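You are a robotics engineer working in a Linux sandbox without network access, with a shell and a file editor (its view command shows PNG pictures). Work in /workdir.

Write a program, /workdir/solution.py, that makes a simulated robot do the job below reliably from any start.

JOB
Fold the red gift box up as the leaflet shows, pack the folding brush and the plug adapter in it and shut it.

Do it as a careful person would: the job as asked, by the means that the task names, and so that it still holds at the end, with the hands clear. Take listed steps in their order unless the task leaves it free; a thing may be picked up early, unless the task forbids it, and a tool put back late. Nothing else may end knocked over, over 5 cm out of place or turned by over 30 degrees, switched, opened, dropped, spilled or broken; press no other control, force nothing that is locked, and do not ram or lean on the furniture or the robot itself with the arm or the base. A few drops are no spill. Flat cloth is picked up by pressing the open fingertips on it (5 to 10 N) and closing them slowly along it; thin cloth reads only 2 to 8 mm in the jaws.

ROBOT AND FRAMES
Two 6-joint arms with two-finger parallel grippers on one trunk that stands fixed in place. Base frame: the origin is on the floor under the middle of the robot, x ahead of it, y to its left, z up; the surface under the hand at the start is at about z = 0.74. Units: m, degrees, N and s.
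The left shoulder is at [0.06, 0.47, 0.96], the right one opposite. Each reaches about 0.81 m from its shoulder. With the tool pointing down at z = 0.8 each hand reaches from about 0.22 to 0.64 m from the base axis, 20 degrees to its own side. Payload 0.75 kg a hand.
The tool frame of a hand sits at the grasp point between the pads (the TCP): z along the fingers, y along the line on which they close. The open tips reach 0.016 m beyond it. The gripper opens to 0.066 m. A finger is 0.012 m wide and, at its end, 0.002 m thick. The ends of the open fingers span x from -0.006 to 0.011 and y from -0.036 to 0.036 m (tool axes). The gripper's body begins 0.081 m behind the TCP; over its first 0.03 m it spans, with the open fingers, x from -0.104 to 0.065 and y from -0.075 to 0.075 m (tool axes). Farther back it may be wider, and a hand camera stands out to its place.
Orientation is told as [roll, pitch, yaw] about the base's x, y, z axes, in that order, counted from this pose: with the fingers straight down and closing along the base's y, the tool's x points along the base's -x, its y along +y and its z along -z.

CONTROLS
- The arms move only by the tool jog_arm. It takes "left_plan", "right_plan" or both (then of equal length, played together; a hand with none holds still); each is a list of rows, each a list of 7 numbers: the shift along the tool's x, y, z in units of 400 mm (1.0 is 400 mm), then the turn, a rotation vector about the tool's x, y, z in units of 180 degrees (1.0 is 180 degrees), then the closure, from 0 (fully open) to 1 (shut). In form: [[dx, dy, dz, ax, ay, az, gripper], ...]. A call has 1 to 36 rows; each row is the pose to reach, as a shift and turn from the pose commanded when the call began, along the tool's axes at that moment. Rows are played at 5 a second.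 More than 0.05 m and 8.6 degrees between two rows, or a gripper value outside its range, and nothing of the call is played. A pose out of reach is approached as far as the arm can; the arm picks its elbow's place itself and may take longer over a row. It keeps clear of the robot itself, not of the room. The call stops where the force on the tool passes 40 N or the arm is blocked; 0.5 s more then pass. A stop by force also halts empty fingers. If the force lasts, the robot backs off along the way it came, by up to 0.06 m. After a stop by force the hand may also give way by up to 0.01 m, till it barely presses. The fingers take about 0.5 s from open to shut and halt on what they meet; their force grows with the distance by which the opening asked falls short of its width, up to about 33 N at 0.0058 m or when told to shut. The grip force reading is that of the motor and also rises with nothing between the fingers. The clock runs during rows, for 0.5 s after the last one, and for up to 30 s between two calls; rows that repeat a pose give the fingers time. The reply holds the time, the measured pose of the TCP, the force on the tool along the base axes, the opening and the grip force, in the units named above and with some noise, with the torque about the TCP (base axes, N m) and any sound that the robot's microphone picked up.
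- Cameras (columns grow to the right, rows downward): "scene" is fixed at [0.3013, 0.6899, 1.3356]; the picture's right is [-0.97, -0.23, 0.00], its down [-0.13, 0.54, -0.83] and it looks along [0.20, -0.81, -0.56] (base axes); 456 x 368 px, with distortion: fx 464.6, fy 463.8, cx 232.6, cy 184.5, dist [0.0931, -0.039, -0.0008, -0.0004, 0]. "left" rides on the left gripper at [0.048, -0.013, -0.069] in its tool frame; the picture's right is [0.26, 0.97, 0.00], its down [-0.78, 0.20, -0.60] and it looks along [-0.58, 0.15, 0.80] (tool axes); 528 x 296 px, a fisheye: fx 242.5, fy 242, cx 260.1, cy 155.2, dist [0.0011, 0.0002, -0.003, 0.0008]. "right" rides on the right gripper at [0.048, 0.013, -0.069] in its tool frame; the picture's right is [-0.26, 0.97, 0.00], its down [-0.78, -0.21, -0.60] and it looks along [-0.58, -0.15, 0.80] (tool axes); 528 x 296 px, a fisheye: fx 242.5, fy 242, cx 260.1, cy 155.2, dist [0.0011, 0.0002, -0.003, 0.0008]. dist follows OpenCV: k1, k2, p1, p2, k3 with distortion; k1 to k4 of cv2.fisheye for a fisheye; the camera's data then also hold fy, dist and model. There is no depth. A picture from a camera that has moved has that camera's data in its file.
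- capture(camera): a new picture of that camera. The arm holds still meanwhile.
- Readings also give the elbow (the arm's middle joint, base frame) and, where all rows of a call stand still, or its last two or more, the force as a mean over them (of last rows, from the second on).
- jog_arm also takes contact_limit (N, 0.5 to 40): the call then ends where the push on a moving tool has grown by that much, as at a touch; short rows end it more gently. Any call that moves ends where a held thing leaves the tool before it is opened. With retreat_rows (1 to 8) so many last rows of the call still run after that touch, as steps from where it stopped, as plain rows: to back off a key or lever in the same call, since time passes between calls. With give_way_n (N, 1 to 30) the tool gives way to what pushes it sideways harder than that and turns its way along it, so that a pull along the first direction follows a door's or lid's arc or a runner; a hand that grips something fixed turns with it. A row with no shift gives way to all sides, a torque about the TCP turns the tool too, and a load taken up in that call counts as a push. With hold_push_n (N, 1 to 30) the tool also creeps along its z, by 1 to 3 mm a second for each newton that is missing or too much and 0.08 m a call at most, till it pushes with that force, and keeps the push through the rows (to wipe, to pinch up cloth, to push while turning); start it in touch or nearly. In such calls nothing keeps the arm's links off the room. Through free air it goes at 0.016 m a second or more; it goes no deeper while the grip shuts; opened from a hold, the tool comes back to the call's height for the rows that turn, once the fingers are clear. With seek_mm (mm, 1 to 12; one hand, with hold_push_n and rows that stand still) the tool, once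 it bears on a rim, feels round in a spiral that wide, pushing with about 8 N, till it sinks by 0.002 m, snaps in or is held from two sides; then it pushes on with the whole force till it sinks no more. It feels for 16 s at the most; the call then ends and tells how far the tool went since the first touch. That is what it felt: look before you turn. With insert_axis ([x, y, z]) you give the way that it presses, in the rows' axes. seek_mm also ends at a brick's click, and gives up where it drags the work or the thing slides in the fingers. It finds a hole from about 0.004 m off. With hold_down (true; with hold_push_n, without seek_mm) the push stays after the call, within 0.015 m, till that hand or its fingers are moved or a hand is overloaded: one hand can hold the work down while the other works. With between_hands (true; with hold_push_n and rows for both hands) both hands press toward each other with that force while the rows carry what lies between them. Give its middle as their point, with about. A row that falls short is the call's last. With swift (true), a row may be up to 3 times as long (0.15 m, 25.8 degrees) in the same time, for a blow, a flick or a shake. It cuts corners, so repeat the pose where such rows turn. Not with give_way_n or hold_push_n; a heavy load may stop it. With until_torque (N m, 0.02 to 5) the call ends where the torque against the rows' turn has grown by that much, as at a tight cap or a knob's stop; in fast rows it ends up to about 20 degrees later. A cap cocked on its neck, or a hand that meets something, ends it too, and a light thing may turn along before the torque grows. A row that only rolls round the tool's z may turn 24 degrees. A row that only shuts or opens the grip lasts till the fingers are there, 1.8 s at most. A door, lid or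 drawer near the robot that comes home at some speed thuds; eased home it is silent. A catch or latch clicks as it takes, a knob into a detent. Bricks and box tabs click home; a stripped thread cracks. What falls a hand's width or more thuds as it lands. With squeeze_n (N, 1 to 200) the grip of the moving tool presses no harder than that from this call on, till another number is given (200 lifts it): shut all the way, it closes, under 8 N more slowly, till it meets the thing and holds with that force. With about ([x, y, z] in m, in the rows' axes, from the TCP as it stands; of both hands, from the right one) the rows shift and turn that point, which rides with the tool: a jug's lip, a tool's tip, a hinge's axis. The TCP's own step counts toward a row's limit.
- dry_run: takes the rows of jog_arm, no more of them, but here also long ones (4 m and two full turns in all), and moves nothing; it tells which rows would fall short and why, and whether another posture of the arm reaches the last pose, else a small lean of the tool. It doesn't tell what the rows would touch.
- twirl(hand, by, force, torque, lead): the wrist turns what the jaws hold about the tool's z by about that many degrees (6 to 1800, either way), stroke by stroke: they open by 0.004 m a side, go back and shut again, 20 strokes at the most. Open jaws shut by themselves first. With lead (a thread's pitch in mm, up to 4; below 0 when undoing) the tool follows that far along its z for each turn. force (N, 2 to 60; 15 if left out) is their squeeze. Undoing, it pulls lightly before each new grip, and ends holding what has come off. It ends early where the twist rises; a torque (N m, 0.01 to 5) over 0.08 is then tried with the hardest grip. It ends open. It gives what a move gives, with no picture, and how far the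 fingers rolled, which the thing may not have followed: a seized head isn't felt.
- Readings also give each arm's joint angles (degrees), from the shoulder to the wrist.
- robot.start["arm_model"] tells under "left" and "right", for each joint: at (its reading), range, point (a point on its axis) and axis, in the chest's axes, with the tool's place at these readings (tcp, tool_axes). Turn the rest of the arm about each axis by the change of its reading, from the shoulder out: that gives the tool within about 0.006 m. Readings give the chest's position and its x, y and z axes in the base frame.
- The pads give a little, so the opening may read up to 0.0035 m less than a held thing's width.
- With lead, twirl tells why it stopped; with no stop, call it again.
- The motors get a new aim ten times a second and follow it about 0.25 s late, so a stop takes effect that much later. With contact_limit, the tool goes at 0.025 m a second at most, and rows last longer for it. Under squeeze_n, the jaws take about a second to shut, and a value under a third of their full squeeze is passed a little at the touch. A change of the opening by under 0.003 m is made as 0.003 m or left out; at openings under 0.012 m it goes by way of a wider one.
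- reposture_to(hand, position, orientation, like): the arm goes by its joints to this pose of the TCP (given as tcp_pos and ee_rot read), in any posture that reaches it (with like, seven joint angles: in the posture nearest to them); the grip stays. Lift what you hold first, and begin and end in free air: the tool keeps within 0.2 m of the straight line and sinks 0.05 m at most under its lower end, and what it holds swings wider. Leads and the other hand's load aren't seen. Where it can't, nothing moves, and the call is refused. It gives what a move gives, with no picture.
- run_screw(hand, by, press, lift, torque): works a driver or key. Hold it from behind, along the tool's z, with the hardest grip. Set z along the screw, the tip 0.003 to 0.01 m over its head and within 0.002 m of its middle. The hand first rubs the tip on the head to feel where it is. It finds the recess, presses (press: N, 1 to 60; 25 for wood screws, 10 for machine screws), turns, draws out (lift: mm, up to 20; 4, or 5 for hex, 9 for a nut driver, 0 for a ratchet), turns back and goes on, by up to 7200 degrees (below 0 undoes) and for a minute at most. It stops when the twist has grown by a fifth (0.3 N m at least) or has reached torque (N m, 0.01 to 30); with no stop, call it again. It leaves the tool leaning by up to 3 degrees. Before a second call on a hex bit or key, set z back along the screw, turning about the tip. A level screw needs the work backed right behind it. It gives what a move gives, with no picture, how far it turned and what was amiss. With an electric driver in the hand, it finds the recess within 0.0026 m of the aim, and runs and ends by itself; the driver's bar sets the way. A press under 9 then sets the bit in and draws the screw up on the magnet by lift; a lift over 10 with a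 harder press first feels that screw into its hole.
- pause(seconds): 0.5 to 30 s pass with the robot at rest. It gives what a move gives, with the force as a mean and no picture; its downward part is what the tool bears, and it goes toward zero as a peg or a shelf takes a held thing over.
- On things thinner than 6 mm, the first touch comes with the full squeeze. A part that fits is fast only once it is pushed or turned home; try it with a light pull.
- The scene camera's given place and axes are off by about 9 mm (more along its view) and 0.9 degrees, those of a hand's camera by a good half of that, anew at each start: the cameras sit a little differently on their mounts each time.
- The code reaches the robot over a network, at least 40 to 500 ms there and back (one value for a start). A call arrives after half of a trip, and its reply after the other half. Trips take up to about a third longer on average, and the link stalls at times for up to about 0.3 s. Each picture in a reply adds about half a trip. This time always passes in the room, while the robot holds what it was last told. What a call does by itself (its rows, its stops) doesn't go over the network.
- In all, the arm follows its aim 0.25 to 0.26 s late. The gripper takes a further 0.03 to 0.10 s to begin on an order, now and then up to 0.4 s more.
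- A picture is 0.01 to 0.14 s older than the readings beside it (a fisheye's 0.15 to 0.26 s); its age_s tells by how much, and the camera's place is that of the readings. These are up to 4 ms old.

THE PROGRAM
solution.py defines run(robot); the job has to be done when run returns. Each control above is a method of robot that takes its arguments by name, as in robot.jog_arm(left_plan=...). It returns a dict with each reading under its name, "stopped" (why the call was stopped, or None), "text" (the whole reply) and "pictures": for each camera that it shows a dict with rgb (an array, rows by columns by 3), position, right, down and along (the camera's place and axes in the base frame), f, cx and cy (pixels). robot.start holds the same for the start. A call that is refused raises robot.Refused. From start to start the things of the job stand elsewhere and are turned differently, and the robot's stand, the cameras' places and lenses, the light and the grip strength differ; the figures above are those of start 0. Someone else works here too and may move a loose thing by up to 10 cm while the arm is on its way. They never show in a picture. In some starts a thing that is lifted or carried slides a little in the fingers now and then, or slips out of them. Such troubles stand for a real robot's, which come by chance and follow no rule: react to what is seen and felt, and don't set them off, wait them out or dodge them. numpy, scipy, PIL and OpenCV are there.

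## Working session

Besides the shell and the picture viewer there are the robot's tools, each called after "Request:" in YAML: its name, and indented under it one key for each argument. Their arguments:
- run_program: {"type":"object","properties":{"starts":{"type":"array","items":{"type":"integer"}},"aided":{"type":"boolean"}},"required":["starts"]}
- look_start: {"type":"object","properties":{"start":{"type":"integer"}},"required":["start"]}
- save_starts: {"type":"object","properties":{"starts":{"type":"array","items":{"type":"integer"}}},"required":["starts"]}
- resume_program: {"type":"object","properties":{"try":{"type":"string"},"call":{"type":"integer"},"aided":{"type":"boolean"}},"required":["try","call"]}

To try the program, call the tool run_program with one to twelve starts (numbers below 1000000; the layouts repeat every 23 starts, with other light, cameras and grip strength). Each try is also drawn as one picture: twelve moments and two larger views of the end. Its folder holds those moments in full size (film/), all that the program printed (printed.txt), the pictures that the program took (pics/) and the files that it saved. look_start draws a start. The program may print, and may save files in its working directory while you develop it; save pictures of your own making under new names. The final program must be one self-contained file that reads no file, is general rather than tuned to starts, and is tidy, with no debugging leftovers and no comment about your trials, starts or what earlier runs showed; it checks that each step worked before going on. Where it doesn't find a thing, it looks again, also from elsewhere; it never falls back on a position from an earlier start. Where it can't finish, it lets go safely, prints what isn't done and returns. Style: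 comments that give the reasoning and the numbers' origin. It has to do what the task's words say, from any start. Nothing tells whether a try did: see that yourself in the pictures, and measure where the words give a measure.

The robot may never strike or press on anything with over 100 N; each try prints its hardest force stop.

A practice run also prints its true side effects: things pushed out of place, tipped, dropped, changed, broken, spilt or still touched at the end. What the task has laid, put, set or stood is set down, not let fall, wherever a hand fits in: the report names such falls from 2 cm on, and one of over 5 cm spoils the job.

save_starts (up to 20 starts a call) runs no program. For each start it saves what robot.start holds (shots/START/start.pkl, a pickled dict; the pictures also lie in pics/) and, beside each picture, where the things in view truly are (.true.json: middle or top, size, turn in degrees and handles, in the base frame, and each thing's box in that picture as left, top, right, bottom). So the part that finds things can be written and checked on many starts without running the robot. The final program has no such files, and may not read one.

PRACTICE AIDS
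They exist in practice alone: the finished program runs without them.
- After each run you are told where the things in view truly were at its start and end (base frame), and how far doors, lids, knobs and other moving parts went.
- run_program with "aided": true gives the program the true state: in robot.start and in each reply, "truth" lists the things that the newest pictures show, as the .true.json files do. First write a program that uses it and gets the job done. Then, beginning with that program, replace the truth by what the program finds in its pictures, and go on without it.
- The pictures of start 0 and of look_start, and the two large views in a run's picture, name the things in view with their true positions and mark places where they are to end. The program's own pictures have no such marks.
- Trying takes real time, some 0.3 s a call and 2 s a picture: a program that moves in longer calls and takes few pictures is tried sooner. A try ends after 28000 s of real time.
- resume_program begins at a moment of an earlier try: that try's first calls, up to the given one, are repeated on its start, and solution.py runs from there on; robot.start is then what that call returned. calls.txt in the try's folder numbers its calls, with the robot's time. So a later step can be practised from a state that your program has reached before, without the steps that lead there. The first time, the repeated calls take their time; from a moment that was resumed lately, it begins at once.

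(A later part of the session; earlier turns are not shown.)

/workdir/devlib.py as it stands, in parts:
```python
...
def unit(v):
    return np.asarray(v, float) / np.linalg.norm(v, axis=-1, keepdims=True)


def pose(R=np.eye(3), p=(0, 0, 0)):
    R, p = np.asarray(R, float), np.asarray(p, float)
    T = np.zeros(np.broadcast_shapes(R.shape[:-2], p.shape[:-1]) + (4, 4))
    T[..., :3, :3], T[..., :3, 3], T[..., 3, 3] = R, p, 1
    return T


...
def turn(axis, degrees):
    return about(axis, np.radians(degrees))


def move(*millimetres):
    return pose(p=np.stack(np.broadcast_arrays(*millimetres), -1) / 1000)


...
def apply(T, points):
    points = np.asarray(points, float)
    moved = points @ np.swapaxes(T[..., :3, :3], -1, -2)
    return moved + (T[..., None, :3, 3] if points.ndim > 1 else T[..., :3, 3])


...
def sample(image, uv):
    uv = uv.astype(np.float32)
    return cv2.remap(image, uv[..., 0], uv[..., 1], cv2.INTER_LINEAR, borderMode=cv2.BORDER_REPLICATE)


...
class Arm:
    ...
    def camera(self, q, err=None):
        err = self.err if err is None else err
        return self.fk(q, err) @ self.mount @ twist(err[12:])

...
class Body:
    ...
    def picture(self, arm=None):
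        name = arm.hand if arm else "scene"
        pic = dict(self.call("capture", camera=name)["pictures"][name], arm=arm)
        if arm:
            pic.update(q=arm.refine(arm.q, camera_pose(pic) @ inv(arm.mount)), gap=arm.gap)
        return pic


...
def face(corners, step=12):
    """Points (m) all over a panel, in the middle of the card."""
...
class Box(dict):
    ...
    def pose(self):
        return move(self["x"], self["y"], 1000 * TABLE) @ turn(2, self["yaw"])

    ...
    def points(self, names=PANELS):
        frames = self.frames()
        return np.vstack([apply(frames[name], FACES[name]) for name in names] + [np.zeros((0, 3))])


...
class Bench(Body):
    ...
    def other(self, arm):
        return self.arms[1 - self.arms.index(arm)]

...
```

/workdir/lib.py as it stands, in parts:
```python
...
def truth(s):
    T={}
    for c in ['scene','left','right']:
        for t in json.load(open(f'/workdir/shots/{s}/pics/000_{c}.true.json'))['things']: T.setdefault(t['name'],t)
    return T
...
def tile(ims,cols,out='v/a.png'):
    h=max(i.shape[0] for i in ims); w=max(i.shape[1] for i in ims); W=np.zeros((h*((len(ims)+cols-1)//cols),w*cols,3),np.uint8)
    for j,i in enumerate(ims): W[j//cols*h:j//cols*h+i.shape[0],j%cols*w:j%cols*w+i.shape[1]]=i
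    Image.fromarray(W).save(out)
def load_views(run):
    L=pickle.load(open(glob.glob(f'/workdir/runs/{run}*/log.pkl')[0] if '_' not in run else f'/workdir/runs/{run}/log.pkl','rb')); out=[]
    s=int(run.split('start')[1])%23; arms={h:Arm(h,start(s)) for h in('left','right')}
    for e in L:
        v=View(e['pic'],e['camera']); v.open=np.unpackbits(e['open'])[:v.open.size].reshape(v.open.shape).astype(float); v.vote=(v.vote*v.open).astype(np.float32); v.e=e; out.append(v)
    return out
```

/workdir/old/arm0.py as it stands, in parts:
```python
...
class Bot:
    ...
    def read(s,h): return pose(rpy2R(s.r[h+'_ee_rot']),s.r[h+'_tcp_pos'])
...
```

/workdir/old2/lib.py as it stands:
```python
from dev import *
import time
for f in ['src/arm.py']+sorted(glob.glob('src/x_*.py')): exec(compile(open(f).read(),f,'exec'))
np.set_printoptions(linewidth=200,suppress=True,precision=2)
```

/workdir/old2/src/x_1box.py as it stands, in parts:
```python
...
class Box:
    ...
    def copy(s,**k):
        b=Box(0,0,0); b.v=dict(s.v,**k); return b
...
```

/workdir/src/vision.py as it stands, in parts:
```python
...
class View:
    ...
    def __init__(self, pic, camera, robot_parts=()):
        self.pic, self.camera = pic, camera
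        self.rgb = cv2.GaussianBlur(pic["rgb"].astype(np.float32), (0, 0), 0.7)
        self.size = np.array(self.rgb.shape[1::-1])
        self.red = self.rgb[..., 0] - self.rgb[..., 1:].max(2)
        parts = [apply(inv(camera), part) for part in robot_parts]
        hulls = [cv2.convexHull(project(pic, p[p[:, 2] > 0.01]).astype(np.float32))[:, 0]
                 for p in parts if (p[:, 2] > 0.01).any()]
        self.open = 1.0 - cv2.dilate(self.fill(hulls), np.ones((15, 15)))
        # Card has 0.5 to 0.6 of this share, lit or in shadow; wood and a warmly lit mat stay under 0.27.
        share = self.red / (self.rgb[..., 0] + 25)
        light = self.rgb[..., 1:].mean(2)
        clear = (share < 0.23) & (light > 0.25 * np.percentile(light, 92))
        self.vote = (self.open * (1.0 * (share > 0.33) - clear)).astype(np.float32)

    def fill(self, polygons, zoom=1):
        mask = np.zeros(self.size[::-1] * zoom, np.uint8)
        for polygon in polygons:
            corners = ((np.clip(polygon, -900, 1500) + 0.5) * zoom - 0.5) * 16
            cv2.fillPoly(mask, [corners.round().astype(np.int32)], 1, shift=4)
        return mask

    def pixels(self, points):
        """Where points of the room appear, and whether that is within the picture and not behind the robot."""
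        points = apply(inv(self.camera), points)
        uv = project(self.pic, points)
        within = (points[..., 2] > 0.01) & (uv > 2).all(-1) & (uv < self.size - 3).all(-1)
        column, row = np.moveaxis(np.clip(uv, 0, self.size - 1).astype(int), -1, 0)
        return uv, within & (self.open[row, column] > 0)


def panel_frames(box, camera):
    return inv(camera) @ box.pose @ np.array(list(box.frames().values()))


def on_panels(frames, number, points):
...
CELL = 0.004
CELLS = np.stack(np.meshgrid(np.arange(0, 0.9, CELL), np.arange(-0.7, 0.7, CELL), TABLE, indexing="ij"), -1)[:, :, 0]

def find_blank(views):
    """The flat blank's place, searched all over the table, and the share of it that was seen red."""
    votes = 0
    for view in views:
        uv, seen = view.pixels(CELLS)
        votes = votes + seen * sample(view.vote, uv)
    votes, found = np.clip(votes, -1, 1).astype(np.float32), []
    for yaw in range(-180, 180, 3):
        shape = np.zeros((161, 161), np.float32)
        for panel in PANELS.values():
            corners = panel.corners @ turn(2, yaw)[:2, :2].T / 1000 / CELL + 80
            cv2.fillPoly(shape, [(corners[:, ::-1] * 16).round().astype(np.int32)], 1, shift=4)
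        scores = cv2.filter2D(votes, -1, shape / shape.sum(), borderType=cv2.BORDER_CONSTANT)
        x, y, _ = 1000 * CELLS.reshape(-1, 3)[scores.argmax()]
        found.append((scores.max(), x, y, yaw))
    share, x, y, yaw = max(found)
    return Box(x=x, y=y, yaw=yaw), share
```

View /workdir/v/a.png

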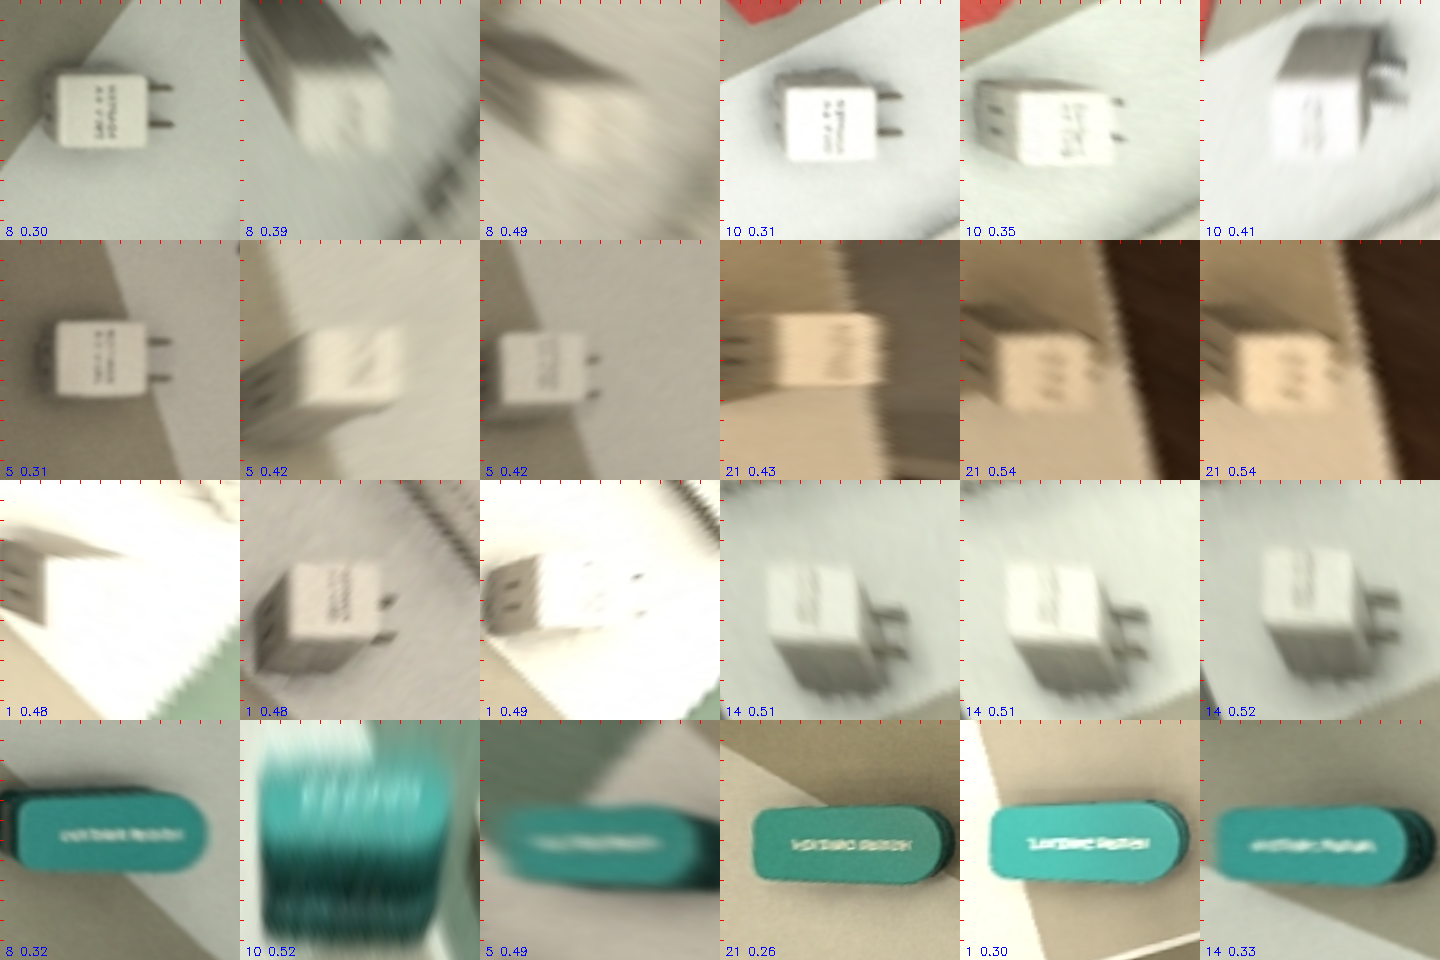

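```bash
cd /workdir; python3 - <<'E'
s=open('src/vision.py').read()
s=s.replace('''        self.open = 1.0 - cv2.dilate(self.fill(hulls), np.ones((15, 15)))
''','''        self.open = 1.0 - cv2.dilate(self.fill(hulls), np.ones((15, 15)))
        if pic["model"] == "fisheye":         # its picture ends in a circle
            rows, columns = np.indices(self.open.shape)
            self.open[np.hypot(columns - pic["cx"], rows - pic["cy"]) > 1.05 * pic["f"]] = 0
''')
s=s.replace('''        return uv, within & (self.open[row, column] > 0)
''','''        return uv, within & (self.open[row, column] > 0)

    def at(self, image, points):
        """An image's values at a table of points of the room; NaN where they aren't seen."""
        uv, seen = self.pixels(points)
        return np.where(seen, sample(image, uv), np.nan)
''')
s=s.replace('''    votes = 0
    for view in views:
        uv, seen = view.pixels(CELLS)
        votes = votes + seen * sample(view.vote, uv)
    votes, found = np.clip(votes, -1, 1).astype(np.float32), []
''','''    votes = np.nansum([view.at(view.vote, CELLS) for view in views], 0)
    votes, found = np.clip(votes, -1, 1).astype(np.float32), []
''')
s=s.replace('''def find_blank(views):''','''def mean_seen(values, extra=1e-6):
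    """Mean over the views that saw something; `extra` more views are taken to have seen nothing there."""
    return np.nansum(values, 0) / (np.isfinite(values).sum(0) + extra)


def find_blank(views):''')
open('src/vision.py','w').write(s)
E
cat > src/room.py <<'E'


# ---------------------------------------------------------------- the room

def brightness(view):
    return np.log(view.rgb[..., 1:].mean(2) + 10)


def greenness(view):
    """0.1 to 0.25 on the green mat, over 0.45 on the brush, at most 0 on the rest."""
    return (view.rgb[..., 1] - view.rgb[..., 0]) / (view.rgb[..., 1] + 25)


def table_edge(views, box):
    """y of the table's right edge: the sharpest straight fall in brightness on that side of the box."""
    light = np.array([view.at(brightness(view), CELLS) for view in views])
    falls = mean_seen(light[:, :, 2:] - light[:, :, :-2], 0.3)[int(0.25 / CELL):int(0.72 / CELL)]
    y = CELLS[0, 1:-1, 1]
    return y[np.argmax(np.median(falls, 0) * (y < box["y"] / 1000 - 0.05))]


def neighbour_heights(views):
    """Heights of what stands on the green mat next door: its cells that no picture shows green."""
    green = np.array([view.at(greenness(view), CELLS) for view in views])
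    card = mean_seen([view.at(view.vote, CELLS) for view in views]) > 0.3
    mat = (green > 0.075) & (green < 0.35)
    mostly = mean_seen(np.where(np.isfinite(green), mat, np.nan)) > 0.5
    count, _, boxes, _ = cv2.connectedComponentsWithStats(cv2.morphologyEx(mostly.astype(np.uint8), cv2.MORPH_OPEN,
                                                                           np.ones((3, 3))))
    heights = np.zeros(CELLS.shape[:2])
    boxes = boxes[1:][boxes[1:, 4] * CELL ** 2 > 0.004]
    if len(boxes):
        column, row = boxes[:, :2].min(0) + 3
        # The pegs along its side are under 0.055 m high; farther in stands a bowl of 0.11 m.
        heights[row:, column:] = 0.055
        heights[row + 15:, column + 32:] = 0.12
        bare = (mat.sum(0) >= 2) | mostly | card
        heights *= cv2.morphologyEx(np.uint8(~bare), cv2.MORPH_OPEN, np.ones((3, 3))) | (heights > 0.1)
    return heights


class Room:
    """What stands on the table around the box, and where the table ends."""

    def __init__(self, heights, edge=-1.0):
        self.edge = edge
        tops = (CELLS + heights[..., None] * Z)[::4, ::4][heights[::4, ::4] > 0]
        self.points = tops[(tops[:, 0] < 0.8) & (np.abs(tops[:, 1]) < 0.55)]
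        self.distance = 1000 * CELL * cv2.distanceTransform(np.uint8(heights == 0), cv2.DIST_L2, 3)

    @classmethod
    def unknown(cls):
        """Before the table has been surveyed, anything on its far half may be 0.1 m high."""
        return cls(0.1 * (CELLS[..., 0] > 0.55))

    def margin(self, points):
        """Distance (mm) of points on the table from the nearest thing that stands on it."""
        index = ((points[..., :2] - CELLS[0, 0, :2]) / CELL + 0.5).astype(int)
        row, column = np.moveaxis(np.clip(index, 0, np.subtract(self.distance.shape, 1)), -1, 0)
        return self.distance[row, column]
E
cat > src/items.py <<'E'


# ---------------------------------------------------------- seeing the items
# An item's frame stands on the table under the middle of its body, x along it. It is
# found by probes: pairs of places just inside and outside the edges of its faces, of
# which one must be lighter (or greener) than the other.

Item = namedtuple("Item", "name size ends channel contrast probes")


def face_probes(middle, u, v, sign, share=0.8):
    """Probes (place, way out, face's normal, sign) round a face with half sides u and v."""
    normal = unit(np.cross(u, v))
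    return [(middle + k * a + t * b, k * unit(a), normal, sign)
            for a, b in ((u, v), (v, u)) for k in (1, -1)
            for t in np.linspace(-share, share, 2 + int(np.linalg.norm(b) / 8))]


def adapter_probes(length, width, height):
    """Its top is lighter than all around it; its sides and its two prongs are darker."""
    u, v, w = np.diag([length, width, height]) / 2
    probes = face_probes(2 * w, u, v, 1)
    for out, along in ((u, v), (v, -u), (-u, -v), (-v, u)):
        probes += face_probes(out + w, along, w, -1, 0.6)
    return probes + [(np.array([x, y + k, height / 2]), 1.5 * k * Y, Z, -1)
                     for x in (28, 32, 36) for y in (-9, 9) for k in (-1, 1)]


def probe_table(probes):
    return [np.array(column, float) for column in zip(*probes)]


# Sizes in mm from the pictures; `ends` is how far it reaches along -x and +x, prongs included.
ADAPTER = Item("plug adapter", (45.5, 37.5, 22), (23, 41), brightness, 0.15,
               probe_table(adapter_probes(45.5, 37.5, 22)))
BRUSH = Item("folding brush", (96, 41, 20), (48, 48), greenness, 0.3,
             probe_table(face_probes(20 * Z, 47.5 * X, 19.5 * Y, 1, 0.6)))


def item_points(item, T):
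    """Points on the item's top."""
    half = item.size[1] / 2
    corners = np.array([(-item.ends[0], -half), (item.ends[1], -half), (item.ends[1], half), (-item.ends[0], half)])
    return apply(T, face(corners) + (item.size[2] - CARD / 2) / 1000 * Z)


def item_scores(item, views, images, T, width):
    """How well the item fits at each pose (0 to 1), with probes that reach `width` mm to either side."""
    place, way, normal, sign = item.probes
    inner, outer = (apply(T, (place + k * width * way) / 1000) for k in (-1, 1))
    total, weights = 0, 0
    for view, image in zip(views, images):
        step = np.tanh(sign * (view.at(image, inner) - view.at(image, outer)) / item.contrast)
        sight = apply(inv(T), view.camera[:3, 3])
        # A face counts by its size in the picture.
        weight = np.isfinite(step) * np.maximum(unit(sight) @ normal.T, 0) * (0.3 / np.linalg.norm(sight, axis=1))[:, None] ** 2
        total, weights = total + np.nansum(weight * step, 1), weights + weight.sum(1)
    return total / (weights + 0.05 * len(place))


def find_item(item, views, allowed, floor=0.0):
    """The item's best pose on the allowed cells, `floor` mm above the table, and its score."""
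    images = [item.channel(view).astype(np.float32) for view in views]
    # Only a small thing has edges in two directions close together; the mats' borders don't.
    corners = []
    for view, image in zip(views, images):
        uv, seen = view.pixels(CELLS + (floor + 0.7 * item.size[2]) / 1000 * Z)
        strength = np.sqrt(np.abs(cv2.cornerMinEigenVal(sample(image, uv), int(item.size[0] / 4))))
        near = np.linalg.norm(CELLS - view.camera[:3, 3], axis=-1) < 0.5
        card = cv2.blur(np.float32(sample(view.vote, uv) > 0), (5, 5)) > 0.4
        corners.append(np.where(cv2.erode(np.uint8(seen & near), np.ones((5, 5))), strength * ~card, np.nan))
    corners = (mean_seen(corners, 0.3) * allowed).astype(np.float32)
    peaks = np.argwhere((corners == cv2.dilate(corners, np.ones((9, 9)))) & (corners > 0))
    found = [(0, np.eye(4))]
    for row, column in sorted(peaks, key=lambda peak: -corners[tuple(peak)])[:12]:
        T = pose(p=CELLS[row, column]) @ move(0, 0, floor)
        for shift, angle, width in ((6 * np.arange(-4, 5), 15 * np.arange(24), 5),
                                    (2 * np.arange(-3, 4), 4 * np.arange(-3, 4), 3),
                                    (0.7 * np.arange(-3, 4), np.arange(-3, 4), 2)):
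            x, y, yaw = np.array(list(product(shift, shift, angle))).T
            tried = T @ move(x, y, 0) @ turn(2, yaw)
            scores = item_scores(item, views, images, tried, width)
            T = tried[scores.argmax()]
        found.append((scores.max(), T))
    score, T = max(found, key=lambda pair: pair[0])
    return T, score
E
cat > t3.py <<'E'
from lib import *
ims=[]
for s in (8,10,5,21,1,14):
    A=load_views(f'064_start{s}'); V=A[-8:]; B=Box(A[-1].e['box']); t0=time.time()
    e=table_edge(V,B); H=neighbour_heights(V); r=Room(H,e)
    m=np.stack([mean_seen([v.at(v.rgb[...,k].copy(),CELLS) for v in V]) for k in range(3)],-1).astype(np.uint8)
    m[H>0]=m[H>0]//2+np.uint8([100,0,100]); m[H>.1]//=2; m[:,int(round((e+.7)/CELL))]=(255,255,0)
    ims.append(cv2.resize(m[::-1,::-1][:,20:-20],None,fx=1.4,fy=1.4)); print(s,'edge %.3f'%e,len(r.points),'%.1f'%(time.time()-t0),end=' ')
    ok=(CELLS[...,1]>e+.01)&(CELLS[...,0]>.2)&(CELLS[...,0]<.75)&(H==0)
    for it in (ADAPTER,BRUSH):
        t0=time.time(); T,sc=find_item(it,V,ok); t=truth(s)[it.name]; F=pose(p=[*t['centre'][:2],TABLE])@turn(2,t['yaw']+(90 if it is ADAPTER else 0))@move(-9*(it is ADAPTER),0,0)
        D=inv(F)@T; print('|%.2f'%sc,D[:2,3]*1000,'%.0f'%np.degrees(np.arctan2(D[1,0],D[0,0])),'%.1fs'%(time.time()-t0),end=' ')
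        far=np.linalg.norm(CELLS-F[:3,3],axis=-1)>.1; print('(%.2f)'%find_item(it,V,ok&far)[1],end='')
    print()
tile(ims,3)
E
python3 t3.py 2>&1 | tail -12
```

```text
8 edge -0.356 478 0.5 |0.59 [ 0.32 -5.39] -0 4.9s (0.46)|0.29 [ -98.47 -251.73] 38 1.5s (0.29)
10 edge -0.404 553 0.4 |0.36 [-758.85  213.12] 165 4.7s (0.36)|0.33 [13.62 -5.55] 179 1.4s (0.32)
5 edge -0.300 296 0.4 |0.57 [-0.42 -1.23] -176 4.6s (0.29)|0.36 [410.15 -24.64] 75 1.4s (0.36)
21 edge -0.304 422 0.4 |0.51 [ 2.22 -2.36] -1 4.7s (0.24)|0.38 [ 306.91 -127.  ] 93 1.4s (0.38)
1 edge -0.252 255 0.4 |0.38 [-85.65 241.03] 50 4.9s (0.38)|0.40 [ 144.7  -390.53] 58 1.2s (0.40)
14 edge -0.296 295 0.4 |0.42 [211.95  -5.31] -44 4.0s (0.42)|0.27 [ 317.81 -138.45] -122 1.2s (0.27)
```

View /workdir/v/a.png

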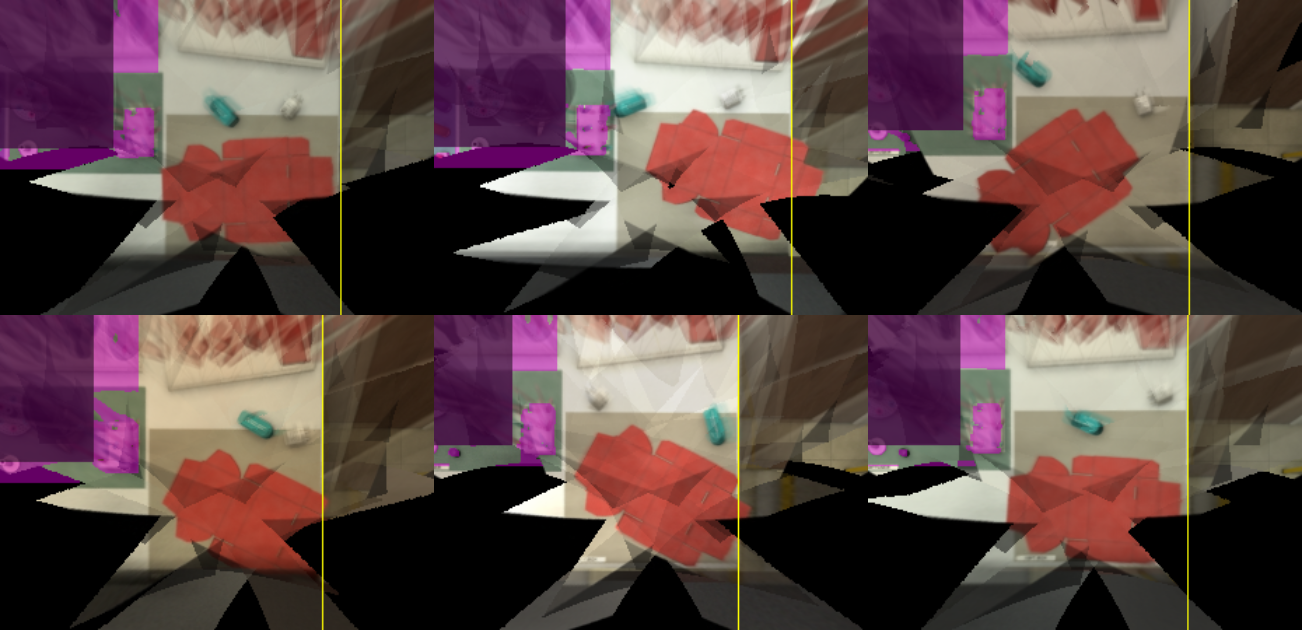

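```bash
cd /workdir; ls; wc -l src/*.py; cat mk.sh; cat src/geo.py src/shape.py
```

```text
cal1.pkl
cal5.pkl
cal6.pkl
dev.py
devlib.py
devrun.py
exp.py
exp2.py
exp3.py
exp_wings.py
explib.py
fake.py
full.py
lib.py
mk.sh
mont.py
old
old2
pics
resume.pkl
runs
shots
solution.py
src
start0
t.py
t2.py
t3.py
v
  243 src/arm.py
  148 src/bench.py
   94 src/box.py
   71 src/calibrate.py
  122 src/geo.py
   86 src/items.py
   60 src/room.py
   51 src/shape.py
  223 src/vision.py
 1098 total
cd /workdir; FILES=""; for f in geo shape arm box vision calibrate room items bench fold pack shut main; do [ -f src/$f.py ] && FILES="$FILES src/$f.py"; done
cat $FILES > full.py
cat full.py devrun.py "$@" > devlib.py
python3 -c "import ast;ast.parse(open('devlib.py').read())"
cat > solution.py <<'F'
import sys,shutil
sys.path.insert(0,'/workdir'); sys.dont_write_bytecode=True
shutil.copy('/workdir/devlib.py','devlib_used.py')
import devlib
def run(robot): devlib.run(robot)
F
from collections import namedtuple
from itertools import product

import cv2
import numpy as np
from scipy.optimize import least_squares
from scipy.spatial.transform import Rotation

# ---------------------------------------------------------------- geometry
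# Poses are 4x4 matrices in metres; most helpers also take stacks of them.

X, Y, Z = np.eye(3)
TABLE = 0.74


def mm(*values):
    return np.array(values, float) / 1000


def unit(v):
    return np.asarray(v, float) / np.linalg.norm(v, axis=-1, keepdims=True)


def pose(R=np.eye(3), p=(0, 0, 0)):
    R, p = np.asarray(R, float), np.asarray(p, float)
    T = np.zeros(np.broadcast_shapes(R.shape[:-2], p.shape[:-1]) + (4, 4))
    T[..., :3, :3], T[..., :3, 3], T[..., 3, 3] = R, p, 1
    return T


def rotation(v):
    return cv2.Rodrigues(np.asarray(v, float))[0]


def rotvec(R):
    return Rotation.from_matrix(R).as_rotvec()


def about(axis, radians):
    """Turn about coordinate axis 0, 1 or 2."""
    c, s = np.cos(radians), np.sin(radians)
    i, j = (axis + 1) % 3, (axis + 2) % 3
    T = np.zeros(np.shape(c) + (4, 4))
    T[..., axis, axis] = T[..., 3, 3] = 1
    T[..., i, i], T[..., j, j], T[..., j, i], T[..., i, j] = c, c, s, -s
    return T


def turn(axis, degrees):
    return about(axis, np.radians(degrees))


def move(*millimetres):
    return pose(p=np.stack(np.broadcast_arrays(*millimetres), -1) / 1000)


def twist(v):
    return pose(rotation(v[:3]), v[3:6])


def inv(T):
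    Rt = np.swapaxes(T[..., :3, :3], -1, -2)
    return pose(Rt, -(Rt @ T[..., :3, 3:])[..., 0])


def apply(T, points):
    points = np.asarray(points, float)
    moved = points @ np.swapaxes(T[..., :3, :3], -1, -2)
    return moved + (T[..., None, :3, 3] if points.ndim > 1 else T[..., :3, 3])


def between(A, B, t):
    R = A[:3, :3] @ rotation(t * rotvec(A[:3, :3].T @ B[:3, :3]))
    return pose(R, A[:3, 3] + t * (B[:3, 3] - A[:3, 3]))


def apart(A, B):
    """Distance (m) and angle (degrees) between two poses."""
    cos = (np.sum(A[:3, :3] * B[:3, :3]) - 1) / 2
    return np.linalg.norm(B[:3, 3] - A[:3, 3]), np.degrees(np.arccos(np.clip(cos, -1, 1)))


def polyline(poses, step, degrees):
    """The poses, with straight pieces filled in between them."""
    out = [poses[0]]
    for A, B in zip(poses, poses[1:]):
        d, a = apart(A, B)
        n = int(max(1, np.ceil(d / step), np.ceil(a / degrees)))
        out += [between(A, B, k / n) for k in range(1, n + 1)]
    return np.array(out)


def wrap(degrees):
    return (degrees + 180) % 360 - 180


def camera_pose(pic):
    u, _, vt = np.linalg.svd(np.array([pic["right"], pic["down"], pic["along"]], float).T)
    return pose(u @ vt, pic["position"])


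def project(pic, points):
    """Pixels of points given in the camera's frame."""
    k = pic["dist"]
    x, y, z = np.moveaxis(np.asarray(points, float), -1, 0)
    if pic["model"] == "fisheye":
        r = np.hypot(x, y) + 1e-12
        t = np.minimum(np.arctan2(r, z), 1.7)
        d = t * np.polyval([k[3], k[2], k[1], k[0], 1], t * t) / r
        u, v = x * d, y * d
    else:
        x, y = x / np.maximum(z, 1e-3), y / np.maximum(z, 1e-3)
        r2 = np.minimum(x * x + y * y, 1.5)
        d = np.polyval([k[4], k[1], k[0], 1], r2)
        u = x * d + 2 * k[2] * x * y + k[3] * (r2 + 2 * x * x)
        v = y * d + k[2] * (r2 + 2 * y * y) + 2 * k[3] * x * y
    return np.stack([pic["f"] * u + pic["cx"], pic["fy"] * v + pic["cy"]], -1)


def sample(image, uv):
    uv = uv.astype(np.float32)
    return cv2.remap(image, uv[..., 0], uv[..., 1], cv2.INTER_LINEAR, borderMode=cv2.BORDER_REPLICATE)


# ---------------------------------------------------------- the hand's shape
# In the tool frame, in mm, from the robot's data and its outline in the scene camera.
# The fingers are pyramids that end at z = 16. The blocks (lowest and highest corner) are
# the rail, the motor and the two camera brackets.

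BLOCKS = np.array([[(-32, -76, -100), (30, 76, -71)], [(-40, -28, -230), (28, 28, -100)],
                   [(-115, -24, -135), (-40, 24, -95)], [(30, -24, -92), (62, 24, -70)]], float)
FINGERTIP = move(-3, 0, -16)      # from the middle of the fingers' ends to the TCP
STAND = 0.18, 0.845               # the robot keeps its hands out of x and z both below these


def lattice(low, high, step):
    """Points (m) on the edges of a block (mm)."""
    ticks = [np.linspace(a, b, int(np.ceil((b - a) / step)) + 1) for a, b in zip(low, high)]
    grid = np.stack(np.meshgrid(*ticks), -1).reshape(-1, 3)
    return grid[((grid == low) | (grid == high)).sum(1) >= 2] / 1000


BLOCK_POINTS = [lattice(*block, 20) for block in BLOCKS]
LINK_POINTS = lattice((-35, -35, 0), (35, 35, 300), 35)


def hand_parts(gap):
    """Points that span the two fingers and the blocks."""
    back = np.array([0, 22, 44, 66, 87.0])
    w = np.minimum(back, 66)
    finger = np.vstack([np.c_[3 - 0.05 * w + side * (6 + 0.33 * w), gap / 2 + outer * (2 + 0.38 * w), 16 - back]
                        for side in (1, -1) for outer in (0, 1)]) / 1000
    return [finger, finger * (1, -1, 1), *BLOCK_POINTS]


def hand_points(gap):
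    return np.vstack(hand_parts(gap))


def hand_distance(T, gap, points):
    """Least distance (mm, below 0 inside) of the points from the hand, for each of its poses."""
    def block(a, b, c):
        outside = np.sqrt(np.maximum(a, 0) ** 2 + np.maximum(b, 0) ** 2 + np.maximum(c, 0) ** 2)
        return outside + np.minimum(np.maximum(np.maximum(a, b), c), 0)

    x, y, z = np.moveaxis(apply(inv(T), points).astype(np.float32) * 1000, -1, 0)
    w, y = np.clip(16 - z, 0, 66), np.abs(y)
    out = y - np.asarray(gap)[..., None] / 2
    d = block(0.95 * (np.abs(x - 3 + 0.05 * w) - 6 - 0.33 * w), np.maximum(-out, 0.93 * (out - 2 - 0.38 * w)),
              np.maximum(z - 16, -71 - z))
    for (x0, _, z0), (x1, y1, z1) in BLOCKS:
        d = np.minimum(d, block(np.maximum(x0 - x, x - x1), y - y1, np.maximum(z0 - z, z - z1)))
    return d.min(-1, initial=999)
```

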